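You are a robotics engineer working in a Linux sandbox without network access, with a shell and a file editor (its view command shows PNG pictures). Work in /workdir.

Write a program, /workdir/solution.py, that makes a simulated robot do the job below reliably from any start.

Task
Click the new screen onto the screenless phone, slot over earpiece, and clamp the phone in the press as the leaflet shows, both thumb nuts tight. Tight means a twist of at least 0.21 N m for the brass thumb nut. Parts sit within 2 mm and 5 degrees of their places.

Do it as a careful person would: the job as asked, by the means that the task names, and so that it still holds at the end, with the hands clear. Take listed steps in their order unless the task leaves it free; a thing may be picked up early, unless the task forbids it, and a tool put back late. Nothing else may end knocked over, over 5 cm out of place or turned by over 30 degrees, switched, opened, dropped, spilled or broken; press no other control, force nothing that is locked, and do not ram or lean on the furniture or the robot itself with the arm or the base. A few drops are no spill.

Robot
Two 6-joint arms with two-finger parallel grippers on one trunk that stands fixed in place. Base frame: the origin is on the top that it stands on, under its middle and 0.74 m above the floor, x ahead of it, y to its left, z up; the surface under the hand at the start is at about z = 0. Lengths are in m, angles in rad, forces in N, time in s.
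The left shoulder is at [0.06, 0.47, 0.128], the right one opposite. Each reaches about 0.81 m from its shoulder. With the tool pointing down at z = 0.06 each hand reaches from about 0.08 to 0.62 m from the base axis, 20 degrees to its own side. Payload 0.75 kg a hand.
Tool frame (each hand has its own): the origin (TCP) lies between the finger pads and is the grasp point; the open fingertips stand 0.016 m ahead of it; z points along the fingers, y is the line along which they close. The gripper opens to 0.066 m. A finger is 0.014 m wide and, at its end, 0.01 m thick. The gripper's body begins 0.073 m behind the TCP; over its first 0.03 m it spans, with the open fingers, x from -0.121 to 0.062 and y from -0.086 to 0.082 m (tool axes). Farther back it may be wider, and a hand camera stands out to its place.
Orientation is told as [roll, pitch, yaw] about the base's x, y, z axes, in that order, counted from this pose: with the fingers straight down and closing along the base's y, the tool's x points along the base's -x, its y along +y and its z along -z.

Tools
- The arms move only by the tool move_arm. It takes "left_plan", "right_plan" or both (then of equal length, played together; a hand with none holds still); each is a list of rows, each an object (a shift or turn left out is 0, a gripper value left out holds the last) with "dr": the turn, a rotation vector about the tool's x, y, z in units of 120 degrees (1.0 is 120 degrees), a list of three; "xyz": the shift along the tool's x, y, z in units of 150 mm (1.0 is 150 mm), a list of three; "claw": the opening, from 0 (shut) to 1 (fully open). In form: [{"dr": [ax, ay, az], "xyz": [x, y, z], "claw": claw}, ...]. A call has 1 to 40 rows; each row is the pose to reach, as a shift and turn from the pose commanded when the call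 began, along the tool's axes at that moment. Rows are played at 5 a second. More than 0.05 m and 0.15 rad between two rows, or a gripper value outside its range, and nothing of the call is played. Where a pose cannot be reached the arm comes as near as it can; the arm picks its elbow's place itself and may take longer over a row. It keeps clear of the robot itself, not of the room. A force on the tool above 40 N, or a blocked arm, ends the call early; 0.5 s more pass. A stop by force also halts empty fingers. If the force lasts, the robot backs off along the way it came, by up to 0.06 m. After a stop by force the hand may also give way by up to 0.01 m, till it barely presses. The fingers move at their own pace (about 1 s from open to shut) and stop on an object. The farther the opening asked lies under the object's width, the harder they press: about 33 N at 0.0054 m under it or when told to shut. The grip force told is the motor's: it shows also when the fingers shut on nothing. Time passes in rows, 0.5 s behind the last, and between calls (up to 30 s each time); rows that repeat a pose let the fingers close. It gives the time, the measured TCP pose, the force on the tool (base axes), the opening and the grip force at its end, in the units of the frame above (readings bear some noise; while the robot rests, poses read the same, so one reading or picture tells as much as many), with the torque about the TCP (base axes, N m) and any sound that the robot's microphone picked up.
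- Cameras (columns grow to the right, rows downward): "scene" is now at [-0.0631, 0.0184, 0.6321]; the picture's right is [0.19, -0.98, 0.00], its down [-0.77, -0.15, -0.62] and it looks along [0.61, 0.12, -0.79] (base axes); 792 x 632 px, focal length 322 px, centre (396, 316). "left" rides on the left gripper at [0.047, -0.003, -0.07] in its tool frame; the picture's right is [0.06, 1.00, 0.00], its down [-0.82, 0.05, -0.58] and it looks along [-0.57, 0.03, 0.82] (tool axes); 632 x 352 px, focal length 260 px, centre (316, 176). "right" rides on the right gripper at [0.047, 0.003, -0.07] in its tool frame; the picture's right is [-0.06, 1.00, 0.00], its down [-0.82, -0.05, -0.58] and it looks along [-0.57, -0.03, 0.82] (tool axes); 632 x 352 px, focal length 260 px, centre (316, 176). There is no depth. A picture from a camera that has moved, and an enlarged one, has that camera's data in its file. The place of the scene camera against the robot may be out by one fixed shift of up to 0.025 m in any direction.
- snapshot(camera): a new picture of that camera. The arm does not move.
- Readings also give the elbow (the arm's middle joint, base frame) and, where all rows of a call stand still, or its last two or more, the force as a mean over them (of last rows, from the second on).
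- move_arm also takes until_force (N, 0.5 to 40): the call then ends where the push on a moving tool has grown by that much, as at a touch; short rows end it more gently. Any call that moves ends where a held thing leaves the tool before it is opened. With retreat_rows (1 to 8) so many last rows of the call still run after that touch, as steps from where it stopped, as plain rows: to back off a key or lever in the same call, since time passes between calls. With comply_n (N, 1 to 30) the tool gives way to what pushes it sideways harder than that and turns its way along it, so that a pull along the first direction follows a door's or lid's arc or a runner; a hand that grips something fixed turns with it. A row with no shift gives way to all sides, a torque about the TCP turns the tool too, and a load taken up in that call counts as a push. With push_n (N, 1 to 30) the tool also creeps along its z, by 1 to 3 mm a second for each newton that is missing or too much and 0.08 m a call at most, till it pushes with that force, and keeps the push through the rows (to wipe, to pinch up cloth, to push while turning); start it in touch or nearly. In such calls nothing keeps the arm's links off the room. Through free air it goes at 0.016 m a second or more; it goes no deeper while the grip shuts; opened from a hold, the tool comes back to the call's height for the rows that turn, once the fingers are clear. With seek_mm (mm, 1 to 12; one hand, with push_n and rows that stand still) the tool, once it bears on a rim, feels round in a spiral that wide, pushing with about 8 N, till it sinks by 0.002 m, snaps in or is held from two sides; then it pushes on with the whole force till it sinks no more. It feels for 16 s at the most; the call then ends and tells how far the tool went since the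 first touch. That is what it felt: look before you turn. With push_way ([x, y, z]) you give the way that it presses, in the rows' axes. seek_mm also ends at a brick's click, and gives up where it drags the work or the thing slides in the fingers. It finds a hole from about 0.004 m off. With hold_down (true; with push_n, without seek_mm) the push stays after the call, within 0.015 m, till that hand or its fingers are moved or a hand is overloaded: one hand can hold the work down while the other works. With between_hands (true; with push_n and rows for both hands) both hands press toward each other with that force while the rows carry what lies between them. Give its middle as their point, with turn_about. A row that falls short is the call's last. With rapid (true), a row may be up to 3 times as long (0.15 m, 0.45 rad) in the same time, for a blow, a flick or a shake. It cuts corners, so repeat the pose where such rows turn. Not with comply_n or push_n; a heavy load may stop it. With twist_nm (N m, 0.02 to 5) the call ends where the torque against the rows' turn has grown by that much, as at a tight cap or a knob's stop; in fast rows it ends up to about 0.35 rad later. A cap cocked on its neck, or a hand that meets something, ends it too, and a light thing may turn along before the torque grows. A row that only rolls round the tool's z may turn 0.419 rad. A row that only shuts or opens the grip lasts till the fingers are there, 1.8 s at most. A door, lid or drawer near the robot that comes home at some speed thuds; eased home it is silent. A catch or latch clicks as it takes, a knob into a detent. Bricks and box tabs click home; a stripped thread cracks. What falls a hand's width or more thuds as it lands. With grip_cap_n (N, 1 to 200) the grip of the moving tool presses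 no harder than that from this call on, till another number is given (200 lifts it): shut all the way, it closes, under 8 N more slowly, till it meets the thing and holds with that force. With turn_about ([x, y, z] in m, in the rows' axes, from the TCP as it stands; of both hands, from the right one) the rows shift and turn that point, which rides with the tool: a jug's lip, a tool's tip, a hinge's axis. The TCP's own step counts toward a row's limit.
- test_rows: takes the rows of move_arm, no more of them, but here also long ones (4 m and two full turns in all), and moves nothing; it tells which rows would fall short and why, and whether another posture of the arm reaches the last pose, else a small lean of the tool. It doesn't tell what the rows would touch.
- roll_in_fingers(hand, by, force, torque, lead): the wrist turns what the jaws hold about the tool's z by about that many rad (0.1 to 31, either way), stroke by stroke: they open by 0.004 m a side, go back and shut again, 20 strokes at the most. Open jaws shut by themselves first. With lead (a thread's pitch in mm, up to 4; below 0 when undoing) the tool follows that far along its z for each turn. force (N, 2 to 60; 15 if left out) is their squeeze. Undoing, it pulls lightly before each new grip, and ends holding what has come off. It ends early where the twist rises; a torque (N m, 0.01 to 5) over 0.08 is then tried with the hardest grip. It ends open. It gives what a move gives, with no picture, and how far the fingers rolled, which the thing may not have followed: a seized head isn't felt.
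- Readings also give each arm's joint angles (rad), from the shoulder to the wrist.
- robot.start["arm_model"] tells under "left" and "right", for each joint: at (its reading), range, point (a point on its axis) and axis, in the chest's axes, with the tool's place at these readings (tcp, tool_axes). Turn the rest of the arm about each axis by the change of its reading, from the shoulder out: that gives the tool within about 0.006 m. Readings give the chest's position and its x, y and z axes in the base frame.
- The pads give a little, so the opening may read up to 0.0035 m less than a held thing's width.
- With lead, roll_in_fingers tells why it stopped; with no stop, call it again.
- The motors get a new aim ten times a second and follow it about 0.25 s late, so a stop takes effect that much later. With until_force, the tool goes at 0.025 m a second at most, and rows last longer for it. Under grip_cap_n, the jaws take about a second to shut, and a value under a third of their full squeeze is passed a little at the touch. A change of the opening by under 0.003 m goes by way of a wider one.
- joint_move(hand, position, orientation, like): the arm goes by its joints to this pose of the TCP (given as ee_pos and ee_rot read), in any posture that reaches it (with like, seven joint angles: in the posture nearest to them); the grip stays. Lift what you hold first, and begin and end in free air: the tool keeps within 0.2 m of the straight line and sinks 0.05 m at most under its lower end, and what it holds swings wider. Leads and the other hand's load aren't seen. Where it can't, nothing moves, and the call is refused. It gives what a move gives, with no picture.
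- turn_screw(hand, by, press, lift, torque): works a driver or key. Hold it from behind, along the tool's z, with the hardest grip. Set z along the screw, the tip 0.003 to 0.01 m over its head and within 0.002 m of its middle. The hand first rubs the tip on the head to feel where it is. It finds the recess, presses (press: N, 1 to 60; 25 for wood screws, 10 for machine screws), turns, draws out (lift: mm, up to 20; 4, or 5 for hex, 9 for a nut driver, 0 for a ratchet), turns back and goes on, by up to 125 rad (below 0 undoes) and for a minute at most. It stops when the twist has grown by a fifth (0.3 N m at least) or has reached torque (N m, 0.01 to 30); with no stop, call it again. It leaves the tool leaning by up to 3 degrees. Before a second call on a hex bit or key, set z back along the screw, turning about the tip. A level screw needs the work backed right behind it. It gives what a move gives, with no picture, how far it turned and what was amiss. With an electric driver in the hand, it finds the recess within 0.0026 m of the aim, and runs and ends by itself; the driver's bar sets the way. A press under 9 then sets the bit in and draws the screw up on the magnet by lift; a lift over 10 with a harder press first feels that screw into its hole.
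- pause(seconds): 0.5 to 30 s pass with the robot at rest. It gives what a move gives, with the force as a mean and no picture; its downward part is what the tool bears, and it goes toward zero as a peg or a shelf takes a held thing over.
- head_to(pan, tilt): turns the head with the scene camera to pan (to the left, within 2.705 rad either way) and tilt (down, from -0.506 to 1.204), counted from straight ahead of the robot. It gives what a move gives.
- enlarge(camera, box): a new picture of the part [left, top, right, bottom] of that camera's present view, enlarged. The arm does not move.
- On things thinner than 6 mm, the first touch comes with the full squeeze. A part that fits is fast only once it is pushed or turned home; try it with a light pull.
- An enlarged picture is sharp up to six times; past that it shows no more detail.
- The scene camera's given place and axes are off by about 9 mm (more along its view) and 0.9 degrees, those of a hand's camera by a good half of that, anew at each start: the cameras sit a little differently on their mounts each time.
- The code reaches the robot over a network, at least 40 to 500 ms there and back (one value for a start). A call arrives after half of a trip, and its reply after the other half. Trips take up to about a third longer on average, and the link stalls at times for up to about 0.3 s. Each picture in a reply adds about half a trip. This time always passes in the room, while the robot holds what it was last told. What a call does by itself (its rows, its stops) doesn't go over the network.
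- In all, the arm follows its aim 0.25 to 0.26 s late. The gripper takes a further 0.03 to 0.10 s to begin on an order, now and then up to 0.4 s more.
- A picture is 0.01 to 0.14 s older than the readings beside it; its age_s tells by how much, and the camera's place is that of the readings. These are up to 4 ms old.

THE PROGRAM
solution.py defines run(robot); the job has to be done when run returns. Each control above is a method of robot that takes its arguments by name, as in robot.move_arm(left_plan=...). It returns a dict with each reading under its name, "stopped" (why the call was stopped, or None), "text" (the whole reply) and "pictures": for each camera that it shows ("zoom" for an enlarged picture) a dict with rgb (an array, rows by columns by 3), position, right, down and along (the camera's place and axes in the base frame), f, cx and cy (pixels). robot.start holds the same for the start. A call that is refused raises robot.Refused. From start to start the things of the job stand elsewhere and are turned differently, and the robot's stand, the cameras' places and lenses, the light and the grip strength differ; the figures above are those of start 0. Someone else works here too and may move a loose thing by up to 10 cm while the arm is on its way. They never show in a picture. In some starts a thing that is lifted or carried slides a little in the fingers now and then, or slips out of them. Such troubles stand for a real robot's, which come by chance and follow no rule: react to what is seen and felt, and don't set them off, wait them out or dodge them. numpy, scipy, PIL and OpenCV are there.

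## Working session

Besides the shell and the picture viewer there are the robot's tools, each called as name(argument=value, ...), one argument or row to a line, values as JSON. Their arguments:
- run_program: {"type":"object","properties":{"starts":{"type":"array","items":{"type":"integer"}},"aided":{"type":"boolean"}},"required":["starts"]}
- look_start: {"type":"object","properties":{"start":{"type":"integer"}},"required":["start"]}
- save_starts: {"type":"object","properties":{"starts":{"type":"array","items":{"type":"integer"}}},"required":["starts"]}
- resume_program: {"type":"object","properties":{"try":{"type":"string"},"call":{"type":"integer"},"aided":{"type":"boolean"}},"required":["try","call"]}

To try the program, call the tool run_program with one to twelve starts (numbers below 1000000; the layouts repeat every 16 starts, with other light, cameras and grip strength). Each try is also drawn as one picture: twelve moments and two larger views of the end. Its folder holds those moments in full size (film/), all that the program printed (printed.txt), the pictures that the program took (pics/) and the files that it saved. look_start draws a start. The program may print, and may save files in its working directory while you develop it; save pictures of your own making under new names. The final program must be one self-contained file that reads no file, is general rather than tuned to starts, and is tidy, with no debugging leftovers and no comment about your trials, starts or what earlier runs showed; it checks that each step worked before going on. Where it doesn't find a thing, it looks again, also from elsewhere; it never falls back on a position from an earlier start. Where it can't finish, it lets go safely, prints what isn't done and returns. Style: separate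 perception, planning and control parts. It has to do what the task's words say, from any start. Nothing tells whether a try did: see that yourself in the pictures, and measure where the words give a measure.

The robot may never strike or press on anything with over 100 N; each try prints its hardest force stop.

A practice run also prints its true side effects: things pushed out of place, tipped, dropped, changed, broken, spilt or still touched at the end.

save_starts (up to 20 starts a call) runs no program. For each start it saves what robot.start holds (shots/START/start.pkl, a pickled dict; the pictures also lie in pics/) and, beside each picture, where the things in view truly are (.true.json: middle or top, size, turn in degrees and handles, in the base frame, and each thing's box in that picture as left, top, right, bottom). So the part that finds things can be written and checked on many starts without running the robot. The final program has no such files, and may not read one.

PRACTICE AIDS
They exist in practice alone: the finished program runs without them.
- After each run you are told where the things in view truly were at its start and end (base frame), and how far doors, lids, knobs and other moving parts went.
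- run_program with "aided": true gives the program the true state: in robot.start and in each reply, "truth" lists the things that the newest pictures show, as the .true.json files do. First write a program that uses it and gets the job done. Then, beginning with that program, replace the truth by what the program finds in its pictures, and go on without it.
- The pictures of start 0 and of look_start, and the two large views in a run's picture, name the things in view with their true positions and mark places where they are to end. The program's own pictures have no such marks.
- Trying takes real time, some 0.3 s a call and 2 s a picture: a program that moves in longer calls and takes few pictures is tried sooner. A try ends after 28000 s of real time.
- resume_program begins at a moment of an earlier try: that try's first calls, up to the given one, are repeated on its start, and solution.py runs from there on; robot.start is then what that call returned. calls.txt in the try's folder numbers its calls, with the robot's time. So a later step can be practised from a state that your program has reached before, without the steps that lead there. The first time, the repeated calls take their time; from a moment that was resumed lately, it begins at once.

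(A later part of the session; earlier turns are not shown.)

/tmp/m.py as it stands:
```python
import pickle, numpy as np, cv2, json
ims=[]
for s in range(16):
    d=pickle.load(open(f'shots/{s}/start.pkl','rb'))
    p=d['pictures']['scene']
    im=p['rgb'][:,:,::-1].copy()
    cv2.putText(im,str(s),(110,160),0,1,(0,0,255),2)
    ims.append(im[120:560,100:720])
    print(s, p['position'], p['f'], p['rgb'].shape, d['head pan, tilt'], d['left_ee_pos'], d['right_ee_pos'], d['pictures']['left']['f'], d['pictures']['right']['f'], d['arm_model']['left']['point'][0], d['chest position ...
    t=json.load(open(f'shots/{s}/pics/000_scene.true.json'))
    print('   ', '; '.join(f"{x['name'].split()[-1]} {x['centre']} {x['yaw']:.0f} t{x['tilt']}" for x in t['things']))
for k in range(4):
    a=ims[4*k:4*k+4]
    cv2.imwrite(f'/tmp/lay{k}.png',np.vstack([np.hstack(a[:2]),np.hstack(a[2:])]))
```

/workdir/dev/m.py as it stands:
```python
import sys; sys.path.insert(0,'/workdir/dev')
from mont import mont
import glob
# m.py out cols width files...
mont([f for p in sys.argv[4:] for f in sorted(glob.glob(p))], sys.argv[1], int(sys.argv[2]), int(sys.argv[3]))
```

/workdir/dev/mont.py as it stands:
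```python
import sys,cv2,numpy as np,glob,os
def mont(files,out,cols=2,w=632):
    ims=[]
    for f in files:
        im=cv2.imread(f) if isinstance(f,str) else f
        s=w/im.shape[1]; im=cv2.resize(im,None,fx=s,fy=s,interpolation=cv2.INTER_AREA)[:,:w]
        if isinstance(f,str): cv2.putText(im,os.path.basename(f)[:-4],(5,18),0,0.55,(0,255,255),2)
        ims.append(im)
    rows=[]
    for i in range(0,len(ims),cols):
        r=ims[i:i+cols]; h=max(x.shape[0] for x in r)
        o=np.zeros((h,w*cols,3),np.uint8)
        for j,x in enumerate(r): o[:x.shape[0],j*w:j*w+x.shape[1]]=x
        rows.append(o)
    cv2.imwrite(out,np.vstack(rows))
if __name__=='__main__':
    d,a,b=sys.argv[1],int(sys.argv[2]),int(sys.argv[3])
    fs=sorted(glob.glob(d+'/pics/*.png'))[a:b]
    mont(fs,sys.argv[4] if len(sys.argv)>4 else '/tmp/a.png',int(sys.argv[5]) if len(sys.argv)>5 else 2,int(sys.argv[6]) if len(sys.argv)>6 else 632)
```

```bash
cd /workdir; awk -F'[][]' '{split($2,a," "); if (a[1]>=809 && a[1]<=880) print}' runs/036_start9/log.txt | cut -c1-230 | head -130
```

```text
[809 2563s] stack nut True {} hand moved (-0.20 0.28 -2.24 | -0.05 0.63 0.13) err (-0.55 4.68 -3.46 | 0.34 1.05 -3.75)
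[809 2563s]        c.press:0.83/57 c.mould:0.84/42 c.screen:0.29/14 c.pad:0.92/35 c.plate:0.97/48 c.nut:0.98/78 f.press:1.00/14 f.nut:0.92/17
[809 2563s]        part moved (-0.46 -0.06 0.32 | 0.04 0.46 -0.00) in press (-38.3 180.6 3.5 | 0.1 1.1 -90.1) in hand (-6.3 2.3 -70.2 | 0.6 0.8 0.1)
[809 2563s] INSPECTED nut (138.7 -72.9 4.3 | 0.3 1.3 -0.1) in press (-38.3 180.6 3.5 | 0.1 1.1 -90.1)
[809 2563s] plan nut ('0.05', 'right', 'grasp', '(0.0 0.0 17.8 | 0.0 0.0 0.0)', 'goal', '(319.2 -118.8 55.3 | 0.0 0.0 59.9)')
[810 2571s]     r travel 22 rows; at (140.2 -72.9 82.3 | 1.4 0.3 75.0) lag [-3.   2.  -3.7  1.3  4.3 -5.9] F [0.0, 0.2, 0.6] Tz 0.04 gap 44.1
[811 2572s] part nut True {} hand moved (-1.24 0.55 4.72 | 1.35 -0.26 -0.09) err (-4.69 0.69 -3.48 | -1.06 0.54 -4.51)
[811 2572s]        c.nut:0.97/78
[811 2572s]        tip in part [-2.55  0.6  57.56]
[812 2575s]     r go 5 rows; at (141.3 -73.7 41.7 | 1.2 0.3 74.9) lag [-3.4  3.2  0.6 -2.6 -0.9 -2.2] F [1.0, 2.2, 0.1] Tz -0.01 gap 44.1
[813 2576s] part nut True {} hand moved (0.76 0.56 -0.87 | -0.07 0.10 -0.00) err (-4.47 1.74 -3.62 | -0.86 0.43 -4.46)
[813 2576s]        c.nut:0.90/79
[813 2576s]        tip in part [-5.05 -1.3  22.54]
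[814 2578s]     r go 7 rows; at (138.6 -74.0 20.3 | 1.4 0.4 74.9) lag [ 0.1  3.6  1.3  1.4  1.1 -0.6] F [-0.4, 0.6, -1.5] Tz 0.03 gap 44.1
[815 2580s]     r nudge 3 rows; at (138.9 -74.0 21.1 | 1.4 0.5 74.9) lag [-0.6 -0.6  4.8  0.1 -2.3 -0.6] F [-0.9, -1.1, -0.2] Tz 0.02 gap 44.1
[816 2582s]     r grip/pick 1 rows; at (139.0 -73.8 21.1 | 1.4 0.5 74.9) lag [-0.7 -0.1  2.9  0.1 -1.5 -0.7] F [-0.7, -0.1, 0.0] Tz 0.04 gap 29.0
[817 2587s]     r travel 10 rows; at (235.6 -120.1 76.1 | 0.1 0.6 60.1) lag [-5.   4.8 -0.3  0.9 -2.2 -7.7] F [0.4, 1.0, -1.8] Tz -0.02 gap 29.0
[819 2593s] stack nut True {} hand moved (1.45 -1.70 -13.66 | -4.79 2.24 -0.02) err (-3.44 -0.53 -21.21 | -6.94 3.56 -4.59)
[819 2593s]        c.press:0.73/63 c.mould:0.69/48 c.screen:0.89/19 c.pad:0.69/44 c.plate:0.44/67 c.nut:0.99/76 f.press:0.97/67 f.mould:0.89/38 f.screen:0.00/15 f.pad:0.76/37 f.plate:1.00/56 f.nut:0.90/81
[819 2593s]        part moved (0.40 -0.40 -0.40 | -0.72 0.11 -0.00) in press (-86.2 83.8 72.3 | 3.8 2.5 -29.8) in hand (1.4 -0.3 -17.2 | -0.8 -0.3 0.0)
[820 2598s]     r go 10 rows; at (296.9 -118.1 86.8 | 2.3 2.4 59.4) lag [ 40.1 -16.4  15.9  14.4  35.8  42.3] F [-19.8, -15.5, 13.3] Tz -0.44 gap 29.0
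[821 2599s]     r nudge 3 rows; at (296.6 -117.5 87.0 | 2.3 1.9 57.2) lag [ 40.2 -13.5   6.6  20.   47.6  46.8] F [-19.9, -16.8, 17.2] Tz -0.52 gap 29.0
[822 2601s]     r nudge 3 rows; at (296.5 -116.8 86.5 | 2.2 1.3 55.1) lag [ 40.6 -14.5   8.5  21.3  41.4  46.2] F [-19.6, -13.5, 16.9] Tz -0.54 gap 29.0
[823 2604s]     move_arm stopped: None ['heard: pop']
[823 2604s]     r nudge 3 rows; at (297.0 -115.6 86.0 | 1.9 2.2 53.0) lag [ 40.9 -15.1  12.1  20.8  31.   35.3] F [-18.6, -13.6, 9.5] Tz -0.38 gap 29.0
[824 2606s]     r nudge 3 rows; at (297.0 -115.2 85.7 | 2.0 1.6 51.6) lag [ 39.9 -12.8   7.2  24.   35.6  27.5] F [-18.2, -11.4, 14.5] Tz -0.47 gap 29.0
[825 2608s]     r nudge 3 rows; at (296.9 -114.8 85.3 | 2.0 1.4 50.0) lag [39.9 -9.3  1.6 26.  41.3 30.7] F [-19.6, -12.1, 11.5] Tz -0.43 gap 29.0
[826 2610s]     r nudge 3 rows; at (297.0 -114.3 84.8 | 2.1 1.1 48.9) lag [39.7 -8.6  1.8 27.2 37.9 23.7] F [-17.9, -11.3, 15.7] Tz -0.46 gap 29.0
[828 2616s] stack nut True {} hand moved (-5.12 -2.34 19.44 | 2.87 0.02 0.45) err (-6.76 -0.07 -0.27 | -3.58 3.48 -4.06)
[828 2616s]        c.press:0.78/57 c.mould:0.13/21 c.pad:0.94/9 c.plate:0.77/34 c.nut:0.98/74 f.press:0.90/115 f.mould:0.87/63 f.screen:0.05/19 f.pad:0.88/51 f.plate:1.00/65 f.nut:0.91/81
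[828 2616s]        part moved (0.03 0.25 0.23 | 1.06 -0.17 -0.00) in press (-76.3 17.1 48.2 | -0.8 0.5 -41.5) in hand (1.4 -0.1 -17.0 | 0.3 -0.5 0.0)
[829 2621s]     r nudge 3 rows; at (301.4 -112.2 70.6 | 0.2 0.4 47.7) lag [36.1 20.5  5.9 14.   0.3  6.1] F [-5.7, 3.7, -5.0] Tz -0.1 gap 29.0
[830 2622s]     r nudge 3 rows; at (323.5 -121.5 81.7 | -0.2 0.2 45.4) lag [-10.3  -0.   -4.1  -5.1  -1.6  -4.5] F [1.0, 1.0, -0.7] Tz 0.01 gap 29.0
[831 2623s]     r nudge 3 rows; at (321.4 -120.4 81.8 | 0.9 0.4 45.0) lag [-3.3 -0.2  0.1 -6.7 -3.  -1.2] F [-0.3, -0.5, -0.1] Tz -0.01 gap 29.0
[832 2624s]     r nudge 3 rows; at (321.1 -120.4 82.1 | 1.5 0.5 45.6) lag [-4.1 -0.6  1.3 -2.6 -1.8  0.1] F [0.7, 0.7, -0.2] Tz 0.0 gap 29.0
[833 2625s]     r nudge 3 rows; at (322.3 -119.6 82.0 | 1.6 0.1 46.2) lag [-2.5  0.9 -0.3 -8.7 -7.  -3.7] F [0.9, -1.1, -0.7] Tz 0.01 gap 29.0
[834 2627s]     r nudge 3 rows; at (322.2 -121.2 82.3 | 0.5 0.4 47.3) lag [-9.  -0.6  0.4 -0.5 -2.6 -5. ] F [-0.5, -0.9, -0.6] Tz 0.0 gap 29.0
[836 2630s] stack nut True {} hand moved (-0.08 -0.14 0.08 | 0.16 -0.24 -0.17) err (-6.32 -0.26 -1.21 | -3.63 3.15 -4.28)
[836 2630s]        c.press:0.46/58 c.mould:0.71/31 c.screen:0.20/11 c.pad:0.79/22 c.plate:0.64/48 c.nut:0.99/74 f.press:0.91/121 f.mould:0.94/64 f.screen:0.13/25 f.pad:0.93/56 f.plate:0.92/98 f.nut:0.90/81
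[836 2630s]        part moved (0.05 0.04 -0.12 | 0.32 0.29 0.00) in press (-85.3 -3.8 65.3 | 0.6 -0.1 -42.4) in hand (1.5 -0.0 -17.1 | 0.6 -0.2 0.0)
[837 2632s]     r nudge 3 rows; at (321.7 -120.7 82.1 | 0.9 0.2 47.6) lag [ -2.4   0.7  -0.5 -10.2  -0.5   3.5] F [1.0, 2.4, -0.4] Tz 0.01 gap 29.0
[838 2633s]     r nudge 3 rows; at (320.6 -120.8 82.1 | 1.2 0.4 47.6) lag [-0.6 -1.   1.6 -9.3 -1.5 -0.8] F [-1.1, -1.1, -1.3] Tz 0.0 gap 29.0
[839 2635s]     r nudge 3 rows; at (320.6 -120.8 82.1 | 1.7 0.4 47.1) lag [-4.2  0.2 -0.6 -0.5  0.6  0.4] F [0.0, 0.0, -0.4] Tz -0.05 gap 29.0
[840 2637s]     r nudge 3 rows; at (321.1 -120.8 82.5 | 0.1 0.3 48.7) lag [-3.9  0.2 -0.3 -5.9  0.4 -2.8] F [0.4, -0.3, -0.8] Tz 0.01 gap 29.0
[841 2639s]     r nudge 3 rows; at (320.2 -119.9 82.6 | 0.7 0.2 48.6) lag [-1.6 -0.5  0.4 -3.4 -2.  -2.1] F [-1.0, -1.1, -0.4] Tz 0.01 gap 29.0
[842 2640s]     r nudge 3 rows; at (320.2 -120.2 82.7 | 1.1 0.2 48.9) lag [-4.  -0.9  1.4  1.4 -1.5 -3.7] F [-1.1, -1.9, -1.6] Tz -0.01 gap 29.0
[844 2644s] stack nut True {} hand moved (-0.12 -0.12 0.06 | 0.06 -0.21 -0.03) err (-6.32 -0.42 -1.78 | -3.68 2.89 -4.33)
[844 2644s]        c.press:0.59/57 c.mould:0.78/30 c.screen:0.16/11 c.pad:0.77/20 c.plate:0.67/46 c.nut:0.98/74 f.press:0.92/118 f.mould:0.94/64 f.screen:0.24/25 f.pad:0.91/56 f.plate:0.91/95 f.nut:0.90/81
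[844 2644s]        part moved (-0.02 0.03 0.02 | 0.10 0.06 0.00) in press (-84.0 -1.6 65.7 | 1.5 -0.2 -41.0) in hand (1.5 -0.0 -17.1 | 0.7 -0.1 0.0)
[845 2647s]     r nudge 3 rows; at (320.8 -119.1 82.5 | 1.3 -0.2 49.0) lag [-0.9  1.2 -1.6 -3.9 -3.5  2.6] F [0.7, 2.1, 0.9] Tz -0.01 gap 29.0
[846 2648s]     r nudge 3 rows; at (320.2 -119.5 82.4 | 1.6 -0.0 49.0) lag [-2.2 -0.5  1.2  0.1 -5.6 -2.5] F [-0.3, -0.6, -1.0] Tz 0.01 gap 29.0
[847 2650s]     r nudge 3 rows; at (320.8 -119.7 82.5 | 2.0 0.0 49.0) lag [-4.9  0.8 -1.8  3.9 -2.3 -5.4] F [-1.4, -1.9, -0.7] Tz 0.02 gap 29.0
[848 2653s]     r nudge 3 rows; at (321.6 -120.8 82.7 | 0.3 0.1 50.3) lag [-6.4  0.2 -0.1 -2.2 -1.5  1.3] F [-0.7, -0.9, -1.1] Tz 0.01 gap 29.0
[849 2655s]     r nudge 3 rows; at (320.0 -119.4 82.9 | 0.9 -0.0 50.3) lag [ 0.1 -1.   0.7 -4.2 -2.8  2.1] F [0.4, 0.9, 0.6] Tz 0.03 gap 29.0
[850 2657s]     r nudge 3 rows; at (319.6 -119.9 80.6 | 1.2 0.6 50.3) lag [-2.6  5.1 -2.9  2.5  2.9 -2.3] F [-1.6, -1.6, -0.9] Tz 0.0 gap 29.0
[852 2660s] stack nut True {} hand moved (0.27 0.29 -0.03 | 0.04 -0.13 -0.08) err (-5.94 -0.26 -2.08 | -3.67 2.69 -4.43)
[852 2660s]        c.press:0.63/57 c.mould:0.84/31 c.screen:0.22/8 c.pad:0.79/18 c.plate:0.79/41 c.nut:0.98/74 f.press:0.94/117 f.mould:0.95/64 f.screen:0.24/25 f.pad:0.90/56 f.plate:0.96/87 f.nut:0.90/81
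[852 2660s]        part moved (-0.08 0.02 0.07 | 0.04 0.09 0.00) in press (-83.8 -0.2 63.7 | 1.6 0.4 -39.5) in hand (1.4 0.0 -17.0 | 0.7 -0.0 0.0)
[853 2665s]     r sink 5 rows; at (319.7 -118.9 79.6 | 0.9 0.5 50.6) lag [  2.1 -15.1  -5.   -4.1   1.    0.9] F [-3.3, -3.6, 8.0] Tz -0.01 gap 28.3
[855 2669s] stack nut True {} hand moved (0.11 0.08 -0.00 | 0.07 -0.15 -0.02) err (-5.83 -0.21 -1.92 | -3.57 2.53 -4.44)
[855 2669s]        c.press:0.70/56 c.mould:0.76/31 c.screen:0.00/9 c.pad:0.71/18 c.plate:0.74/44 c.nut:0.94/71 f.press:0.94/117 f.mould:0.94/64 f.screen:0.26/23 f.pad:0.92/56 f.plate:0.95/89 f.nut:0.90/81
[855 2669s]        part moved (-0.33 -0.12 0.53 | -0.82 0.66 0.00) in press (-83.2 -0.6 63.2 | 0.4 0.9 -39.3) in hand (1.1 -0.1 -16.5 | -0.1 0.6 0.0)
[856 2673s]     r sink 5 rows; at (319.8 -118.6 79.4 | 0.7 0.6 50.6) lag [ 0.6 -8.  -5.6 -1.3  6.2 -0.1] F [-3.0, -2.3, 4.4] Tz -0.04 gap 28.3
[858 2677s] stack nut True {} hand moved (0.02 0.08 -0.03 | 0.04 -0.13 0.05) err (-5.78 -0.15 -1.86 | -3.51 2.38 -4.39)
[858 2677s]        c.press:0.69/56 c.mould:0.76/31 c.screen:0.19/9 c.pad:0.79/18 c.plate:0.74/44 c.nut:0.95/71 f.press:0.94/117 f.mould:0.95/64 f.screen:0.26/23 f.pad:0.91/56 f.plate:0.97/89 f.nut:0.90/81
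[858 2677s]        part moved (-0.17 -0.07 0.12 | -0.35 0.31 0.00) in press (-83.1 -0.7 63.2 | -0.1 1.3 -39.3) in hand (0.9 -0.2 -16.4 | -0.4 0.9 0.0)
[859 2681s]     r go 4 rows; at (318.9 -119.8 81.2 | 0.6 -1.1 59.8) lag [-1.7 -1.3  2.7  2.4 -4.6  0.3] F [-1.1, -1.9, -0.7] Tz -0.04 gap 28.3
[861 2684s] stack nut True {} hand moved (0.23 -0.33 0.28 | -0.02 -0.22 -0.04) err (-5.20 -0.62 -3.06 | -3.34 1.67 -4.43)
[861 2684s]        c.press:0.70/55 c.mould:0.69/32 c.pad:0.70/13 c.plate:0.55/48 c.nut:0.98/71 f.press:0.92/115 f.mould:0.93/64 f.screen:0.20/23 f.pad:0.96/56 f.plate:0.99/84 f.nut:0.90/81
[861 2684s]        part moved (-0.11 -0.04 0.11 | -0.13 0.12 0.00) in press (-84.3 -0.2 64.9 | -0.3 -0.3 -30.1) in hand (0.8 -0.2 -16.3 | -0.6 1.1 0.0)
[862 2688s]     r sink 5 rows; at (319.9 -119.2 80.3 | 0.5 -1.0 59.7) lag [  0.8 -15.7  -9.8  -2.3   7.3   3.5] F [-3.2, -3.9, 11.7] Tz -0.03 gap 28.1
[864 2692s] stack nut True {} hand moved (0.14 0.06 0.09 | 0.02 -0.18 0.02) err (-5.03 -0.58 -2.85 | -3.32 1.50 -4.40)
[864 2692s]        c.press:0.58/54 c.mould:0.71/32 c.pad:0.75/14 c.plate:0.53/48 c.nut:0.97/71 f.press:0.92/115 f.mould:0.95/64 f.screen:0.14/23 f.pad:0.93/56 f.plate:0.97/84 f.nut:0.90/81
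[864 2692s]        part moved (-0.16 0.01 0.04 | 0.07 1.29 0.00) in press (-83.6 -0.8 64.2 | -0.3 1.1 -30.3) in hand (0.6 -0.2 -16.2 | -0.5 2.3 0.0)
[865 2696s]     r sink 5 rows; at (320.1 -118.7 80.1 | 0.5 -1.1 59.7) lag [ 0.1 -8.7 -4.6  0.1  3.6 -0.1] F [-2.6, -1.5, 4.7] Tz 0.02 gap 28.1
[867 2700s] stack nut True {} hand moved (0.10 -0.01 0.02 | 0.03 -0.12 0.04) err (-4.92 -0.60 -2.77 | -3.28 1.38 -4.36)
[867 2700s]        c.press:0.64/54 c.mould:0.66/32 c.pad:0.67/14 c.plate:0.51/49 c.nut:0.97/71 f.press:0.91/115 f.mould:0.93/64 f.screen:0.14/23 f.pad:0.92/56 f.plate:0.99/84 f.nut:0.90/81
[867 2700s]        part moved (-0.21 0.03 0.15 | 0.03 0.39 -0.00) in press (-83.3 -0.9 64.2 | -0.3 1.5 -30.3) in hand (0.4 -0.2 -16.1 | -0.5 2.7 -0.0)
[868 2704s]     r go 3 rows; at (320.0 -118.9 80.5 | 0.6 -2.9 59.6) lag [-2.5  3.6 -4.3  2.5 -1.4  1.6] F [-0.3, 0.1, 1.2] Tz 0.0 gap 28.1
[869 2706s]     r nudge 3 rows; at (320.0 -118.9 80.5 | 0.8 -2.9 59.4) lag [-1.3  0.  -0.2 -0.1 -4.2  1.2] F [-1.0, 0.3, -0.2] Tz -0.02 gap 28.1
[871 2710s] stack nut True {} hand moved (0.27 -0.05 0.19 | -0.01 -0.10 0.15) err (-4.81 -0.51 -2.67 | -3.28 1.28 -4.20)
[871 2710s]        c.press:0.69/51 c.mould:0.65/32 c.pad:0.72/15 c.plate:0.56/50 c.nut:0.97/71 f.press:0.91/115 f.mould:0.91/64 f.screen:0.26/23 f.pad:0.92/56 f.plate:0.97/84 f.nut:0.90/81
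[871 2710s]        part moved (-0.10 0.01 0.06 | 0.06 0.19 -0.00) in press (-83.3 -0.9 64.5 | 0.1 -0.1 -30.7) in hand (0.3 -0.2 -16.0 | -0.4 2.9 -0.0)
[872 2714s]     r sink 5 rows; at (320.3 -119.1 80.0 | 0.7 -3.0 59.2) lag [ -0.2 -20.9  -0.9  -1.1  -0.6   0.4] F [-3.4, -3.4, 12.5] Tz -0.04 gap 28.1
[874 2718s] stack nut True {} hand moved (-0.12 0.04 0.05 | 0.09 -0.08 0.09) err (-4.93 -0.46 -2.58 | -3.19 1.20 -4.11)
[874 2718s]        c.press:0.66/51 c.mould:0.60/32 c.pad:0.72/15 c.plate:0.56/50 c.nut:0.96/71 f.press:0.93/115 f.mould:0.89/64 f.screen:0.22/23 f.pad:0.92/56 f.plate:0.99/84 f.nut:0.90/81
[874 2718s]        part moved (-0.11 0.02 0.04 | 0.18 0.94 -0.00) in press (-83.1 -1.3 64.2 | 0.1 0.8 -30.8) in hand (0.2 -0.2 -16.0 | -0.2 3.9 -0.0)
[875 2722s]     r sink 5 rows; at (320.5 -118.9 80.0 | 0.7 -2.9 59.0) lag [ -0.3 -10.   -2.5  -0.2   3.    2.7] F [-2.3, -1.5, 9.8] Tz -0.02 gap 28.1
[877 2726s] stack nut True {} hand moved (-0.01 0.13 0.07 | 0.07 -0.09 0.03) err (-4.92 -0.34 -2.53 | -3.13 1.13 -4.08)
[877 2726s]        c.press:0.75/51 c.mould:0.60/32 c.pad:0.69/15 c.plate:0.57/49 c.nut:0.97/71 f.press:0.92/115 f.mould:0.91/64 f.screen:0.22/23 f.pad:0.94/56 f.plate:0.99/84 f.nut:0.90/81
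[877 2726s]        part moved (-0.13 0.01 0.07 | 0.07 0.32 -0.00) in press (-83.2 -1.4 64.2 | 0.1 1.2 -31.0) in hand (0.1 -0.2 -15.9 | -0.2 4.2 -0.0)
[878 2729s]     r go 3 rows; at (319.1 -120.1 80.1 | 0.1 -4.3 60.0) lag [-1.6 -0.1  2.9 -0.2 -5.  -1.7] F [0.8, -0.8, -0.8] Tz -0.03 gap 28.1
[878 2729s] Trying again: the nut does not go in.
[879 2743s]     r travel 28 rows; at (140.0 -75.4 29.9 | -0.1 -4.1 -0.2) lag [-3.   0.8  4.8 -3.2  1.2  1.5] F [0.0, -1.9, -0.8] Tz -0.02 gap 28.1
[880 2746s]     r go 6 rows; at (139.6 -74.8 19.3 | 0.2 -4.1 0.1) lag [-1.9 -8.2  1.7 -2.8  9.  -2. ] F [-1.4, -4.8, 9.9] Tz 0.0 gap 28.1
```

```bash
cd /workdir; ls runs/036_start9 | head -30; ls runs/036_start9 | grep -E "fit_8[0-9][0-9]"; cat runs/036_start9/printed.txt | tail -40
```

```text
calls.txt
film
film.png
fit_005_find.jpg
fit_006_find.jpg
fit_011_find.jpg
fit_012_find.jpg
fit_013_find.jpg
fit_014_find.jpg
fit_016_align.jpg
fit_018_part.jpg
fit_020_part.jpg
fit_026_stack.jpg
fit_033_find.jpg
fit_036_stack.jpg
fit_038_part.jpg
fit_040_part.jpg
fit_049_stack.jpg
fit_054_stack.jpg
fit_057_stack.jpg
fit_062_stack.jpg
fit_064_part.jpg
fit_066_part.jpg
fit_071_stack.jpg
fit_079_find.jpg
fit_082_stack.jpg
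fit_092_find.jpg
fit_095_stack.jpg
fit_099_part.jpg
fit_1002_stack.jpg
fit_806_find.jpg
fit_809_stack.jpg
fit_811_part.jpg
fit_813_part.jpg
fit_819_stack.jpg
fit_828_stack.jpg
fit_836_stack.jpg
fit_844_stack.jpg
fit_852_stack.jpg
fit_855_stack.jpg
fit_858_stack.jpg
fit_861_stack.jpg
fit_864_stack.jpg
fit_867_stack.jpg
fit_871_stack.jpg
fit_874_stack.jpg
fit_877_stack.jpg
fit_887_find.jpg
fit_890_stack.jpg
fit_892_part.jpg
fit_894_part.jpg
Trying again: forced drop of the mould.
Trying again: forced drop of the phone.
Trying again: forced drop of the screen.
Trying again: the fingers missed the screen.
Trying again: the right arm was stopped in row 4 (right hand): the held thing left the tool.
Trying again: the screen is not to be seen in the hand.
Trying again: the fingers missed the screen.
Trying again: the right arm was stopped in row 4 (right hand): the held thing left the tool.
Trying again: the right arm was stopped in row 10 (right hand): the held thing left the tool.
Trying again: forced drop of the pad.
Trying again: forced drop of the plate.
Trying again: forced drop of the nut.
Trying again: the nut does not line up.
Trying again: the fingers find no room beside the nut.
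Trying again: the fingers find no room beside the nut.
Trying again: the fingers find no room beside the nut.
Trying again: the right arm was out of reach.
Trying again: forced drop of the nut.
Trying again: the nut does not go in.
Trying again: the nut does not go in.
SOUNDS ['snap', 'pop'] calls 1015 real 3101
```

View /workdir/runs/036_start9/fit_819_stack.jpg

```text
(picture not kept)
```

```bash
cd /workdir; python3 dev/m.py /tmp/a.png 2 900 runs/036_start9/fit_828_stack.jpg runs/036_start9/fit_867_stack.jpg; awk -F'[][]' '{split($2,a," "); if (a[1]>=893 && a[1]<=1015) print}' runs/036_start9/log.txt | grep -E "stack nut|part moved|c\.|sink|Trying" | cut -c1-210 | head -70
```

```text
[894 2793s]        c.nut:0.94/78
[900 2809s] stack nut True {} hand moved (-0.90 -8.69 -10.10 | -7.37 3.08 -0.87) err (-7.09 -8.23 -18.41 | -10.83 5.45 -5.26)
[900 2809s]        c.press:0.49/63 c.mould:0.57/49 c.screen:0.74/23 c.pad:0.85/45 c.plate:0.72/65 c.nut:0.92/74 f.press:0.89/74 f.mould:0.92/38 f.screen:0.07/15 f.pad:0.78/37 f.plate:0.96/60 f.nut:0.90/81
[900 2809s]        part moved (0.19 -0.91 -0.68 | -1.18 0.58 0.00) in press (-88.9 77.5 69.1 | 5.8 3.6 -29.1) in hand (-1.2 -0.4 -18.9 | -1.3 0.1 0.0)
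[909 2834s] stack nut True {} hand moved (-0.30 0.13 0.42 | -0.04 0.13 -0.47) err (-4.46 1.12 -2.90 | -2.68 1.20 -4.67)
[909 2834s]        c.press:0.64/70 c.mould:0.90/27 c.pad:0.81/14 c.plate:0.69/49 c.nut:0.95/74 f.press:0.95/116 f.mould:0.88/64 f.screen:0.08/25 f.pad:0.86/56 f.plate:0.91/93 f.nut:0.90/81
[909 2834s]        part moved (-0.03 0.08 0.05 | 0.17 -0.10 -0.00) in press (-84.6 -1.4 63.5 | 1.8 -0.8 -28.9) in hand (-1.2 -0.3 -18.8 | -1.2 -0.0 0.0)
[917 2851s] stack nut True {} hand moved (0.15 -0.17 0.13 | -0.03 -0.06 -0.02) err (-4.32 0.80 -2.81 | -2.73 1.12 -4.68)
[917 2851s]        c.press:0.68/73 c.mould:0.94/27 c.pad:0.77/14 c.plate:0.91/47 c.nut:0.93/74 f.press:0.94/115 f.mould:0.91/64 f.screen:0.85/40 f.pad:0.90/56 f.plate:0.91/91 f.nut:0.90/81
[917 2851s]        part moved (0.02 0.01 -0.01 | -0.03 -0.04 0.00) in press (-84.4 -0.9 64.4 | 1.2 -1.0 -27.7) in hand (-1.2 -0.3 -18.8 | -1.2 -0.0 0.0)
[925 2868s] stack nut True {} hand moved (0.07 0.02 0.15 | -0.11 -0.15 0.16) err (-4.21 0.77 -2.45 | -2.69 0.85 -4.50)
[925 2868s]        c.press:0.68/71 c.mould:0.83/27 c.pad:1.00/13 c.plate:0.98/50 c.nut:0.93/74 f.press:0.95/115 f.mould:0.93/64 f.screen:0.83/45 f.pad:0.90/56 f.plate:0.93/89 f.nut:0.90/81
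[925 2868s]        part moved (0.05 0.01 -0.04 | 0.16 -0.04 -0.00) in press (-84.5 -1.1 64.1 | 0.8 -1.4 -25.7) in hand (-1.2 -0.3 -18.9 | -1.0 -0.1 0.0)
[933 2884s] stack nut True {} hand moved (0.13 -0.20 0.14 | -0.05 -0.05 0.03) err (-4.05 0.74 -2.12 | -2.61 0.69 -4.47)
[933 2884s]        c.press:0.66/70 c.mould:0.83/27 c.pad:1.00/13 c.plate:0.97/56 c.nut:0.91/74 f.press:0.97/115 f.mould:0.94/64 f.screen:0.87/45 f.pad:0.91/56 f.plate:0.92/88 f.nut:0.90/81
[933 2884s]        part moved (-0.03 0.01 0.01 | 0.05 0.01 -0.00) in press (-83.4 0.1 64.9 | 1.6 -1.7 -25.2) in hand (-1.2 -0.3 -18.8 | -1.0 -0.1 0.0)
[934 2888s]     r sink 5 rows; at (321.4 -116.4 81.7 | 3.0 -1.6 64.6) lag [ -1.3 -14.   -7.8   3.1  -0.   -0.6] F [-2.1, -2.1, 6.4] Tz -0.01 gap 29.0
[936 2892s] stack nut True {} hand moved (0.26 0.07 0.06 | -0.03 -0.13 0.01) err (-3.78 0.88 -1.88 | -2.58 0.54 -4.44)
[936 2892s]        c.press:0.63/67 c.mould:0.88/27 c.plate:0.87/58 c.nut:0.92/74 f.press:0.93/115 f.mould:0.85/64 f.screen:0.82/45 f.pad:0.91/56 f.plate:0.97/85 f.nut:0.90/81
[936 2892s]        part moved (-0.18 0.02 0.06 | 0.25 2.85 -0.00) in press (-82.1 -0.7 63.0 | 2.0 1.1 -25.3) in hand (-1.4 -0.3 -18.8 | -0.7 2.8 -0.0)
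[937 2896s]     r sink 5 rows; at (321.6 -115.8 81.4 | 3.1 -1.5 64.7) lag [-0.5 -6.  -8.3  1.7  7.  -3.1] F [-1.6, -1.9, 2.6] Tz -0.02 gap 29.0
[939 2900s] stack nut True {} hand moved (0.00 -0.03 0.04 | 0.11 -0.14 0.04) err (-3.73 0.92 -1.73 | -2.41 0.37 -4.39)
[939 2900s]        c.press:0.64/65 c.mould:0.88/27 c.pad:1.00/8 c.plate:0.80/58 c.nut:0.95/74 f.press:0.94/115 f.mould:0.88/64 f.screen:0.80/45 f.pad:0.92/56 f.plate:0.97/85 f.nut:0.90/81
[939 2900s]        part moved (-0.50 0.03 0.26 | 0.09 1.78 -0.00) in press (-81.8 -0.9 63.0 | 2.0 2.9 -25.1) in hand (-1.9 -0.2 -18.5 | -0.6 4.6 -0.0)
[946 2914s] stack nut True {} hand moved (0.33 -0.60 0.26 | -0.08 -0.06 0.15) err (-4.68 -0.63 -2.95 | -3.47 1.17 -4.26)
[946 2914s]        c.press:0.65/49 c.mould:0.56/31 c.screen:0.20/12 c.pad:0.80/17 c.plate:0.57/51 c.nut:0.98/74 f.press:0.97/114 f.mould:0.94/64 f.screen:0.85/45 f.pad:0.91/56 f.plate:0.97/84 f.nut:0.90/81
[946 2914s]        part moved (-0.28 0.01 0.18 | 0.03 0.58 0.00) in press (-85.0 -1.1 64.7 | 1.1 -0.3 -30.1) in hand (-2.1 -0.2 -18.3 | -0.6 5.2 -0.1)
[954 2928s] stack nut True {} hand moved (-0.03 -0.07 0.28 | 0.03 -0.14 0.39) err (-4.42 -0.56 -2.07 | -3.01 0.61 -3.81)
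[954 2928s]        c.press:0.77/44 c.mould:0.83/27 c.screen:0.24/10 c.pad:0.80/16 c.plate:0.50/56 c.nut:0.96/74 f.press:0.97/113 f.mould:0.94/64 f.screen:0.83/45 f.pad:0.93/56 f.plate:0.99/83 f.nut:0.90/81
[954 2928s]        part moved (-0.15 0.03 0.13 | 0.08 0.21 -0.00) in press (-83.9 -1.1 64.5 | 0.7 -0.9 -26.9) in hand (-2.3 -0.2 -18.2 | -0.5 5.4 -0.1)
[957 2934s] stack nut True {} hand moved (-0.01 -0.04 0.17 | 0.11 -0.14 0.17) err (-4.43 -0.56 -1.88 | -2.90 0.47 -3.64)
[957 2934s]        c.press:0.91/43 c.mould:0.92/28 c.screen:0.33/11 c.pad:0.88/16 c.plate:0.50/55 c.nut:0.96/74 f.press:0.97/113 f.mould:0.94/64 f.screen:0.83/45 f.pad:0.94/56 f.plate:1.00/83 f.nut:0.90/81
[957 2934s]        part moved (-0.02 0.01 0.01 | 0.03 0.03 -0.00) in press (-83.3 -0.8 64.4 | 0.8 -1.0 -27.2) in hand (-2.3 -0.2 -18.1 | -0.5 5.4 -0.1)
[958 2936s]     r sink 5 rows; at (320.8 -117.1 82.0 | 1.6 -6.5 62.6) lag [  0.8 -19.1  -2.2   0.9  -1.6   2.4] F [-2.3, -2.9, 6.7] Tz -0.03 gap 29.0
[960 2940s] stack nut True {} hand moved (0.15 0.02 0.14 | 0.09 -0.07 0.07) err (-4.29 -0.53 -1.72 | -2.81 0.41 -3.57)
[960 2940s]        c.press:0.89/44 c.mould:0.92/28 c.screen:0.54/11 c.pad:0.89/17 c.plate:0.53/56 c.nut:0.94/74 f.press:0.97/113 f.mould:0.89/64 f.screen:0.81/45 f.pad:0.92/56 f.plate:0.99/83 f.nut:0.90/81
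[960 2940s]        part moved (-0.11 -0.01 -0.01 | 0.09 1.55 -0.00) in press (-82.4 -0.8 63.7 | 0.8 0.4 -27.3) in hand (-2.4 -0.2 -18.2 | -0.4 6.9 -0.1)
[961 2943s]     r sink 5 rows; at (320.8 -117.0 81.9 | 1.5 -6.5 62.4) lag [  0.7 -10.4  -1.8  -1.6   1.5   3.6] F [-1.8, -1.8, 4.2] Tz -0.03 gap 29.0
[963 2946s] stack nut True {} hand moved (0.01 0.06 0.04 | 0.06 -0.07 -0.04) err (-4.29 -0.48 -1.72 | -2.78 0.37 -3.62)
[963 2946s]        c.press:0.89/43 c.mould:0.94/28 c.screen:0.54/11 c.pad:0.85/17 c.plate:0.48/57 c.nut:0.95/74 f.press:0.97/113 f.mould:0.93/64 f.screen:0.81/45 f.pad:0.92/56 f.plate:1.00/83 f.nut:0.90/81
[963 2946s]        part moved (-0.18 0.01 0.11 | 0.00 0.40 0.00) in press (-82.4 -0.8 63.8 | 0.7 0.8 -27.4) in hand (-2.6 -0.2 -18.0 | -0.4 7.3 -0.1)
[966 2952s] stack nut True {} hand moved (0.41 0.16 0.24 | 0.00 -0.10 0.12) err (-4.66 -0.67 -2.07 | -3.28 0.82 -3.59)
[966 2952s]        c.press:0.87/43 c.mould:0.65/31 c.screen:0.61/13 c.pad:0.76/18 c.plate:0.55/54 c.nut:0.98/74 f.press:0.97/113 f.mould:0.94/64 f.screen:0.83/45 f.pad:0.94/56 f.plate:0.99/83 f.nut:0.90/81
[966 2952s]        part moved (-0.13 0.00 0.08 | -0.04 0.18 0.00) in press (-83.8 0.1 64.4 | -0.3 -0.2 -30.0) in hand (-2.7 -0.2 -17.9 | -0.5 7.5 -0.1)
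[967 2954s]     r sink 5 rows; at (319.7 -118.1 82.1 | 0.5 -7.5 59.9) lag [  0.2 -18.5  -4.2  -0.    3.7   0.1] F [-1.3, -1.6, 12.2] Tz -0.01 gap 29.0
[969 2957s] stack nut True {} hand moved (0.03 0.08 0.16 | 0.04 -0.13 0.03) err (-4.61 -0.60 -1.94 | -3.25 0.71 -3.56)
[969 2957s]        c.press:0.92/42 c.mould:0.67/31 c.screen:0.55/13 c.pad:0.76/18 c.plate:0.55/54 c.nut:0.97/74 f.press:0.96/113 f.mould:0.89/64 f.screen:0.83/45 f.pad:0.93/56 f.plate:0.99/83 f.nut:0.90/81
[969 2957s]        part moved (-0.07 0.00 0.04 | 0.02 0.79 -0.00) in press (-83.4 0.0 64.0 | -0.3 0.6 -30.1) in hand (-2.7 -0.2 -17.9 | -0.4 8.3 -0.1)
[970 2960s]     r sink 5 rows; at (319.6 -117.7 82.1 | 0.6 -7.8 60.0) lag [ -1.1 -11.7  -0.6   4.   -0.5  -4.3] F [-1.5, -2.1, 1.3] Tz 0.0 gap 29.0
[972 2964s] stack nut True {} hand moved (0.07 -0.13 0.14 | 0.04 -0.11 -0.01) err (-4.51 -0.69 -1.75 | -3.18 0.56 -3.57)
[972 2964s]        c.press:0.91/41 c.mould:0.83/30 c.screen:0.65/14 c.pad:0.82/18 c.plate:0.57/55 c.nut:0.97/74 f.press:0.95/113 f.mould:0.92/64 f.screen:0.83/45 f.pad:0.94/56 f.plate:0.99/83 f.nut:0.90/81
[972 2964s]        part moved (-0.09 0.00 0.05 | -0.01 0.20 0.00) in press (-83.3 0.0 64.0 | -0.2 0.6 -30.0) in hand (-2.8 -0.2 -17.8 | -0.4 8.5 -0.1)
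[973 2968s] Trying again: the nut does not go in.
[985 3017s] stack nut True {} hand moved (-0.04 -0.29 0.32 | -0.03 -0.10 -0.06) err (-0.58 4.39 -2.55 | 0.39 0.83 -3.88)
[985 3017s]        c.press:0.94/58 c.mould:0.88/41 c.screen:0.47/18 c.pad:0.94/34 c.plate:0.92/48 c.nut:0.95/78 f.press:1.00/14 f.nut:0.90/19
[985 3017s]        part moved (-1.25 0.29 2.46 | -0.42 1.40 0.00) in press (-39.6 178.6 3.1 | 0.0 1.1 -89.9) in hand (-6.3 2.8 -68.0 | 0.5 1.5 0.4)
[987 3027s]        c.nut:0.99/78
[989 3031s]        c.nut:0.89/78
[995 3048s] stack nut True {} hand moved (-2.72 -6.85 -6.53 | -4.30 2.30 -0.09) err (-9.66 -8.42 -13.36 | -8.70 4.96 -4.63)
[995 3048s]        c.press:0.64/61 c.mould:0.61/53 c.screen:0.03/44 c.pad:0.48/45 c.plate:0.78/71 c.nut:0.96/71 f.press:0.95/67 f.mould:0.90/37 f.screen:0.94/32 f.pad:0.78/37 f.plate:0.98/57 f.nut:0.90/81
[995 3048s]        part moved (0.25 -0.27 -0.90 | 0.09 -0.13 -0.00) in press (-86.4 78.5 66.3 | 4.1 2.1 -30.0) in hand (-0.6 -0.1 -19.1 | 0.1 -0.2 0.0)
[999 3063s] stack nut True {} hand moved (0.14 0.47 0.41 | -0.03 0.04 -0.17) err (-3.76 0.77 -2.87 | -3.03 1.19 -4.41)
[999 3063s]        c.press:0.31/54 c.mould:0.79/26 c.screen:0.23/9 c.pad:0.96/15 c.plate:0.79/51 c.nut:0.95/70 f.press:0.94/116 f.mould:0.95/64 f.screen:0.84/45 f.pad:0.89/56 f.plate:0.99/85 f.nut:0.90/81
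[999 3063s]        part moved (-0.11 0.08 0.09 | 0.18 0.07 -0.00) in press (-83.0 0.0 65.0 | 0.1 -0.2 -29.4) in hand (-0.7 -0.1 -19.0 | 0.3 -0.1 0.0)
[1000 3068s]     r sink 5 rows; at (319.9 -116.8 82.7 | 0.0 0.2 60.6) lag [  0.8 -17.4  -5.4  -1.1   4.3  -2. ] F [-0.7, -0.5, 11.0] Tz 0.01 gap 28.3
[1002 3071s] stack nut True {} hand moved (-0.07 0.13 0.26 | -0.01 -0.00 -0.03) err (-3.78 0.99 -2.54 | -2.99 1.17 -4.44)
[1002 3071s]        c.press:0.37/52 c.mould:0.79/26 c.screen:0.50/8 c.pad:0.96/14 c.plate:0.85/49 c.nut:0.92/67 f.press:0.95/116 f.mould:0.90/64 f.screen:0.85/45 f.pad:0.90/56 f.plate:0.99/84 f.nut:0.90/81
[1002 3071s]        part moved (-0.14 -0.02 0.02 | -0.08 1.26 -0.00) in press (-82.6 0.1 63.7 | -0.0 1.3 -29.2) in hand (-0.9 -0.1 -18.9 | 0.2 1.1 0.0)
[1003 3075s]     r sink 5 rows; at (319.9 -116.6 82.5 | 0.1 0.2 60.8) lag [ -1.  -11.3  -0.8   2.3   0.3  -3.9] F [-1.6, -1.6, 2.4] Tz 0.05 gap 28.3
[1005 3078s] stack nut True {} hand moved (-0.08 0.01 0.15 | 0.01 -0.02 0.04) err (-3.84 1.04 -2.36 | -2.97 1.12 -4.40)
```

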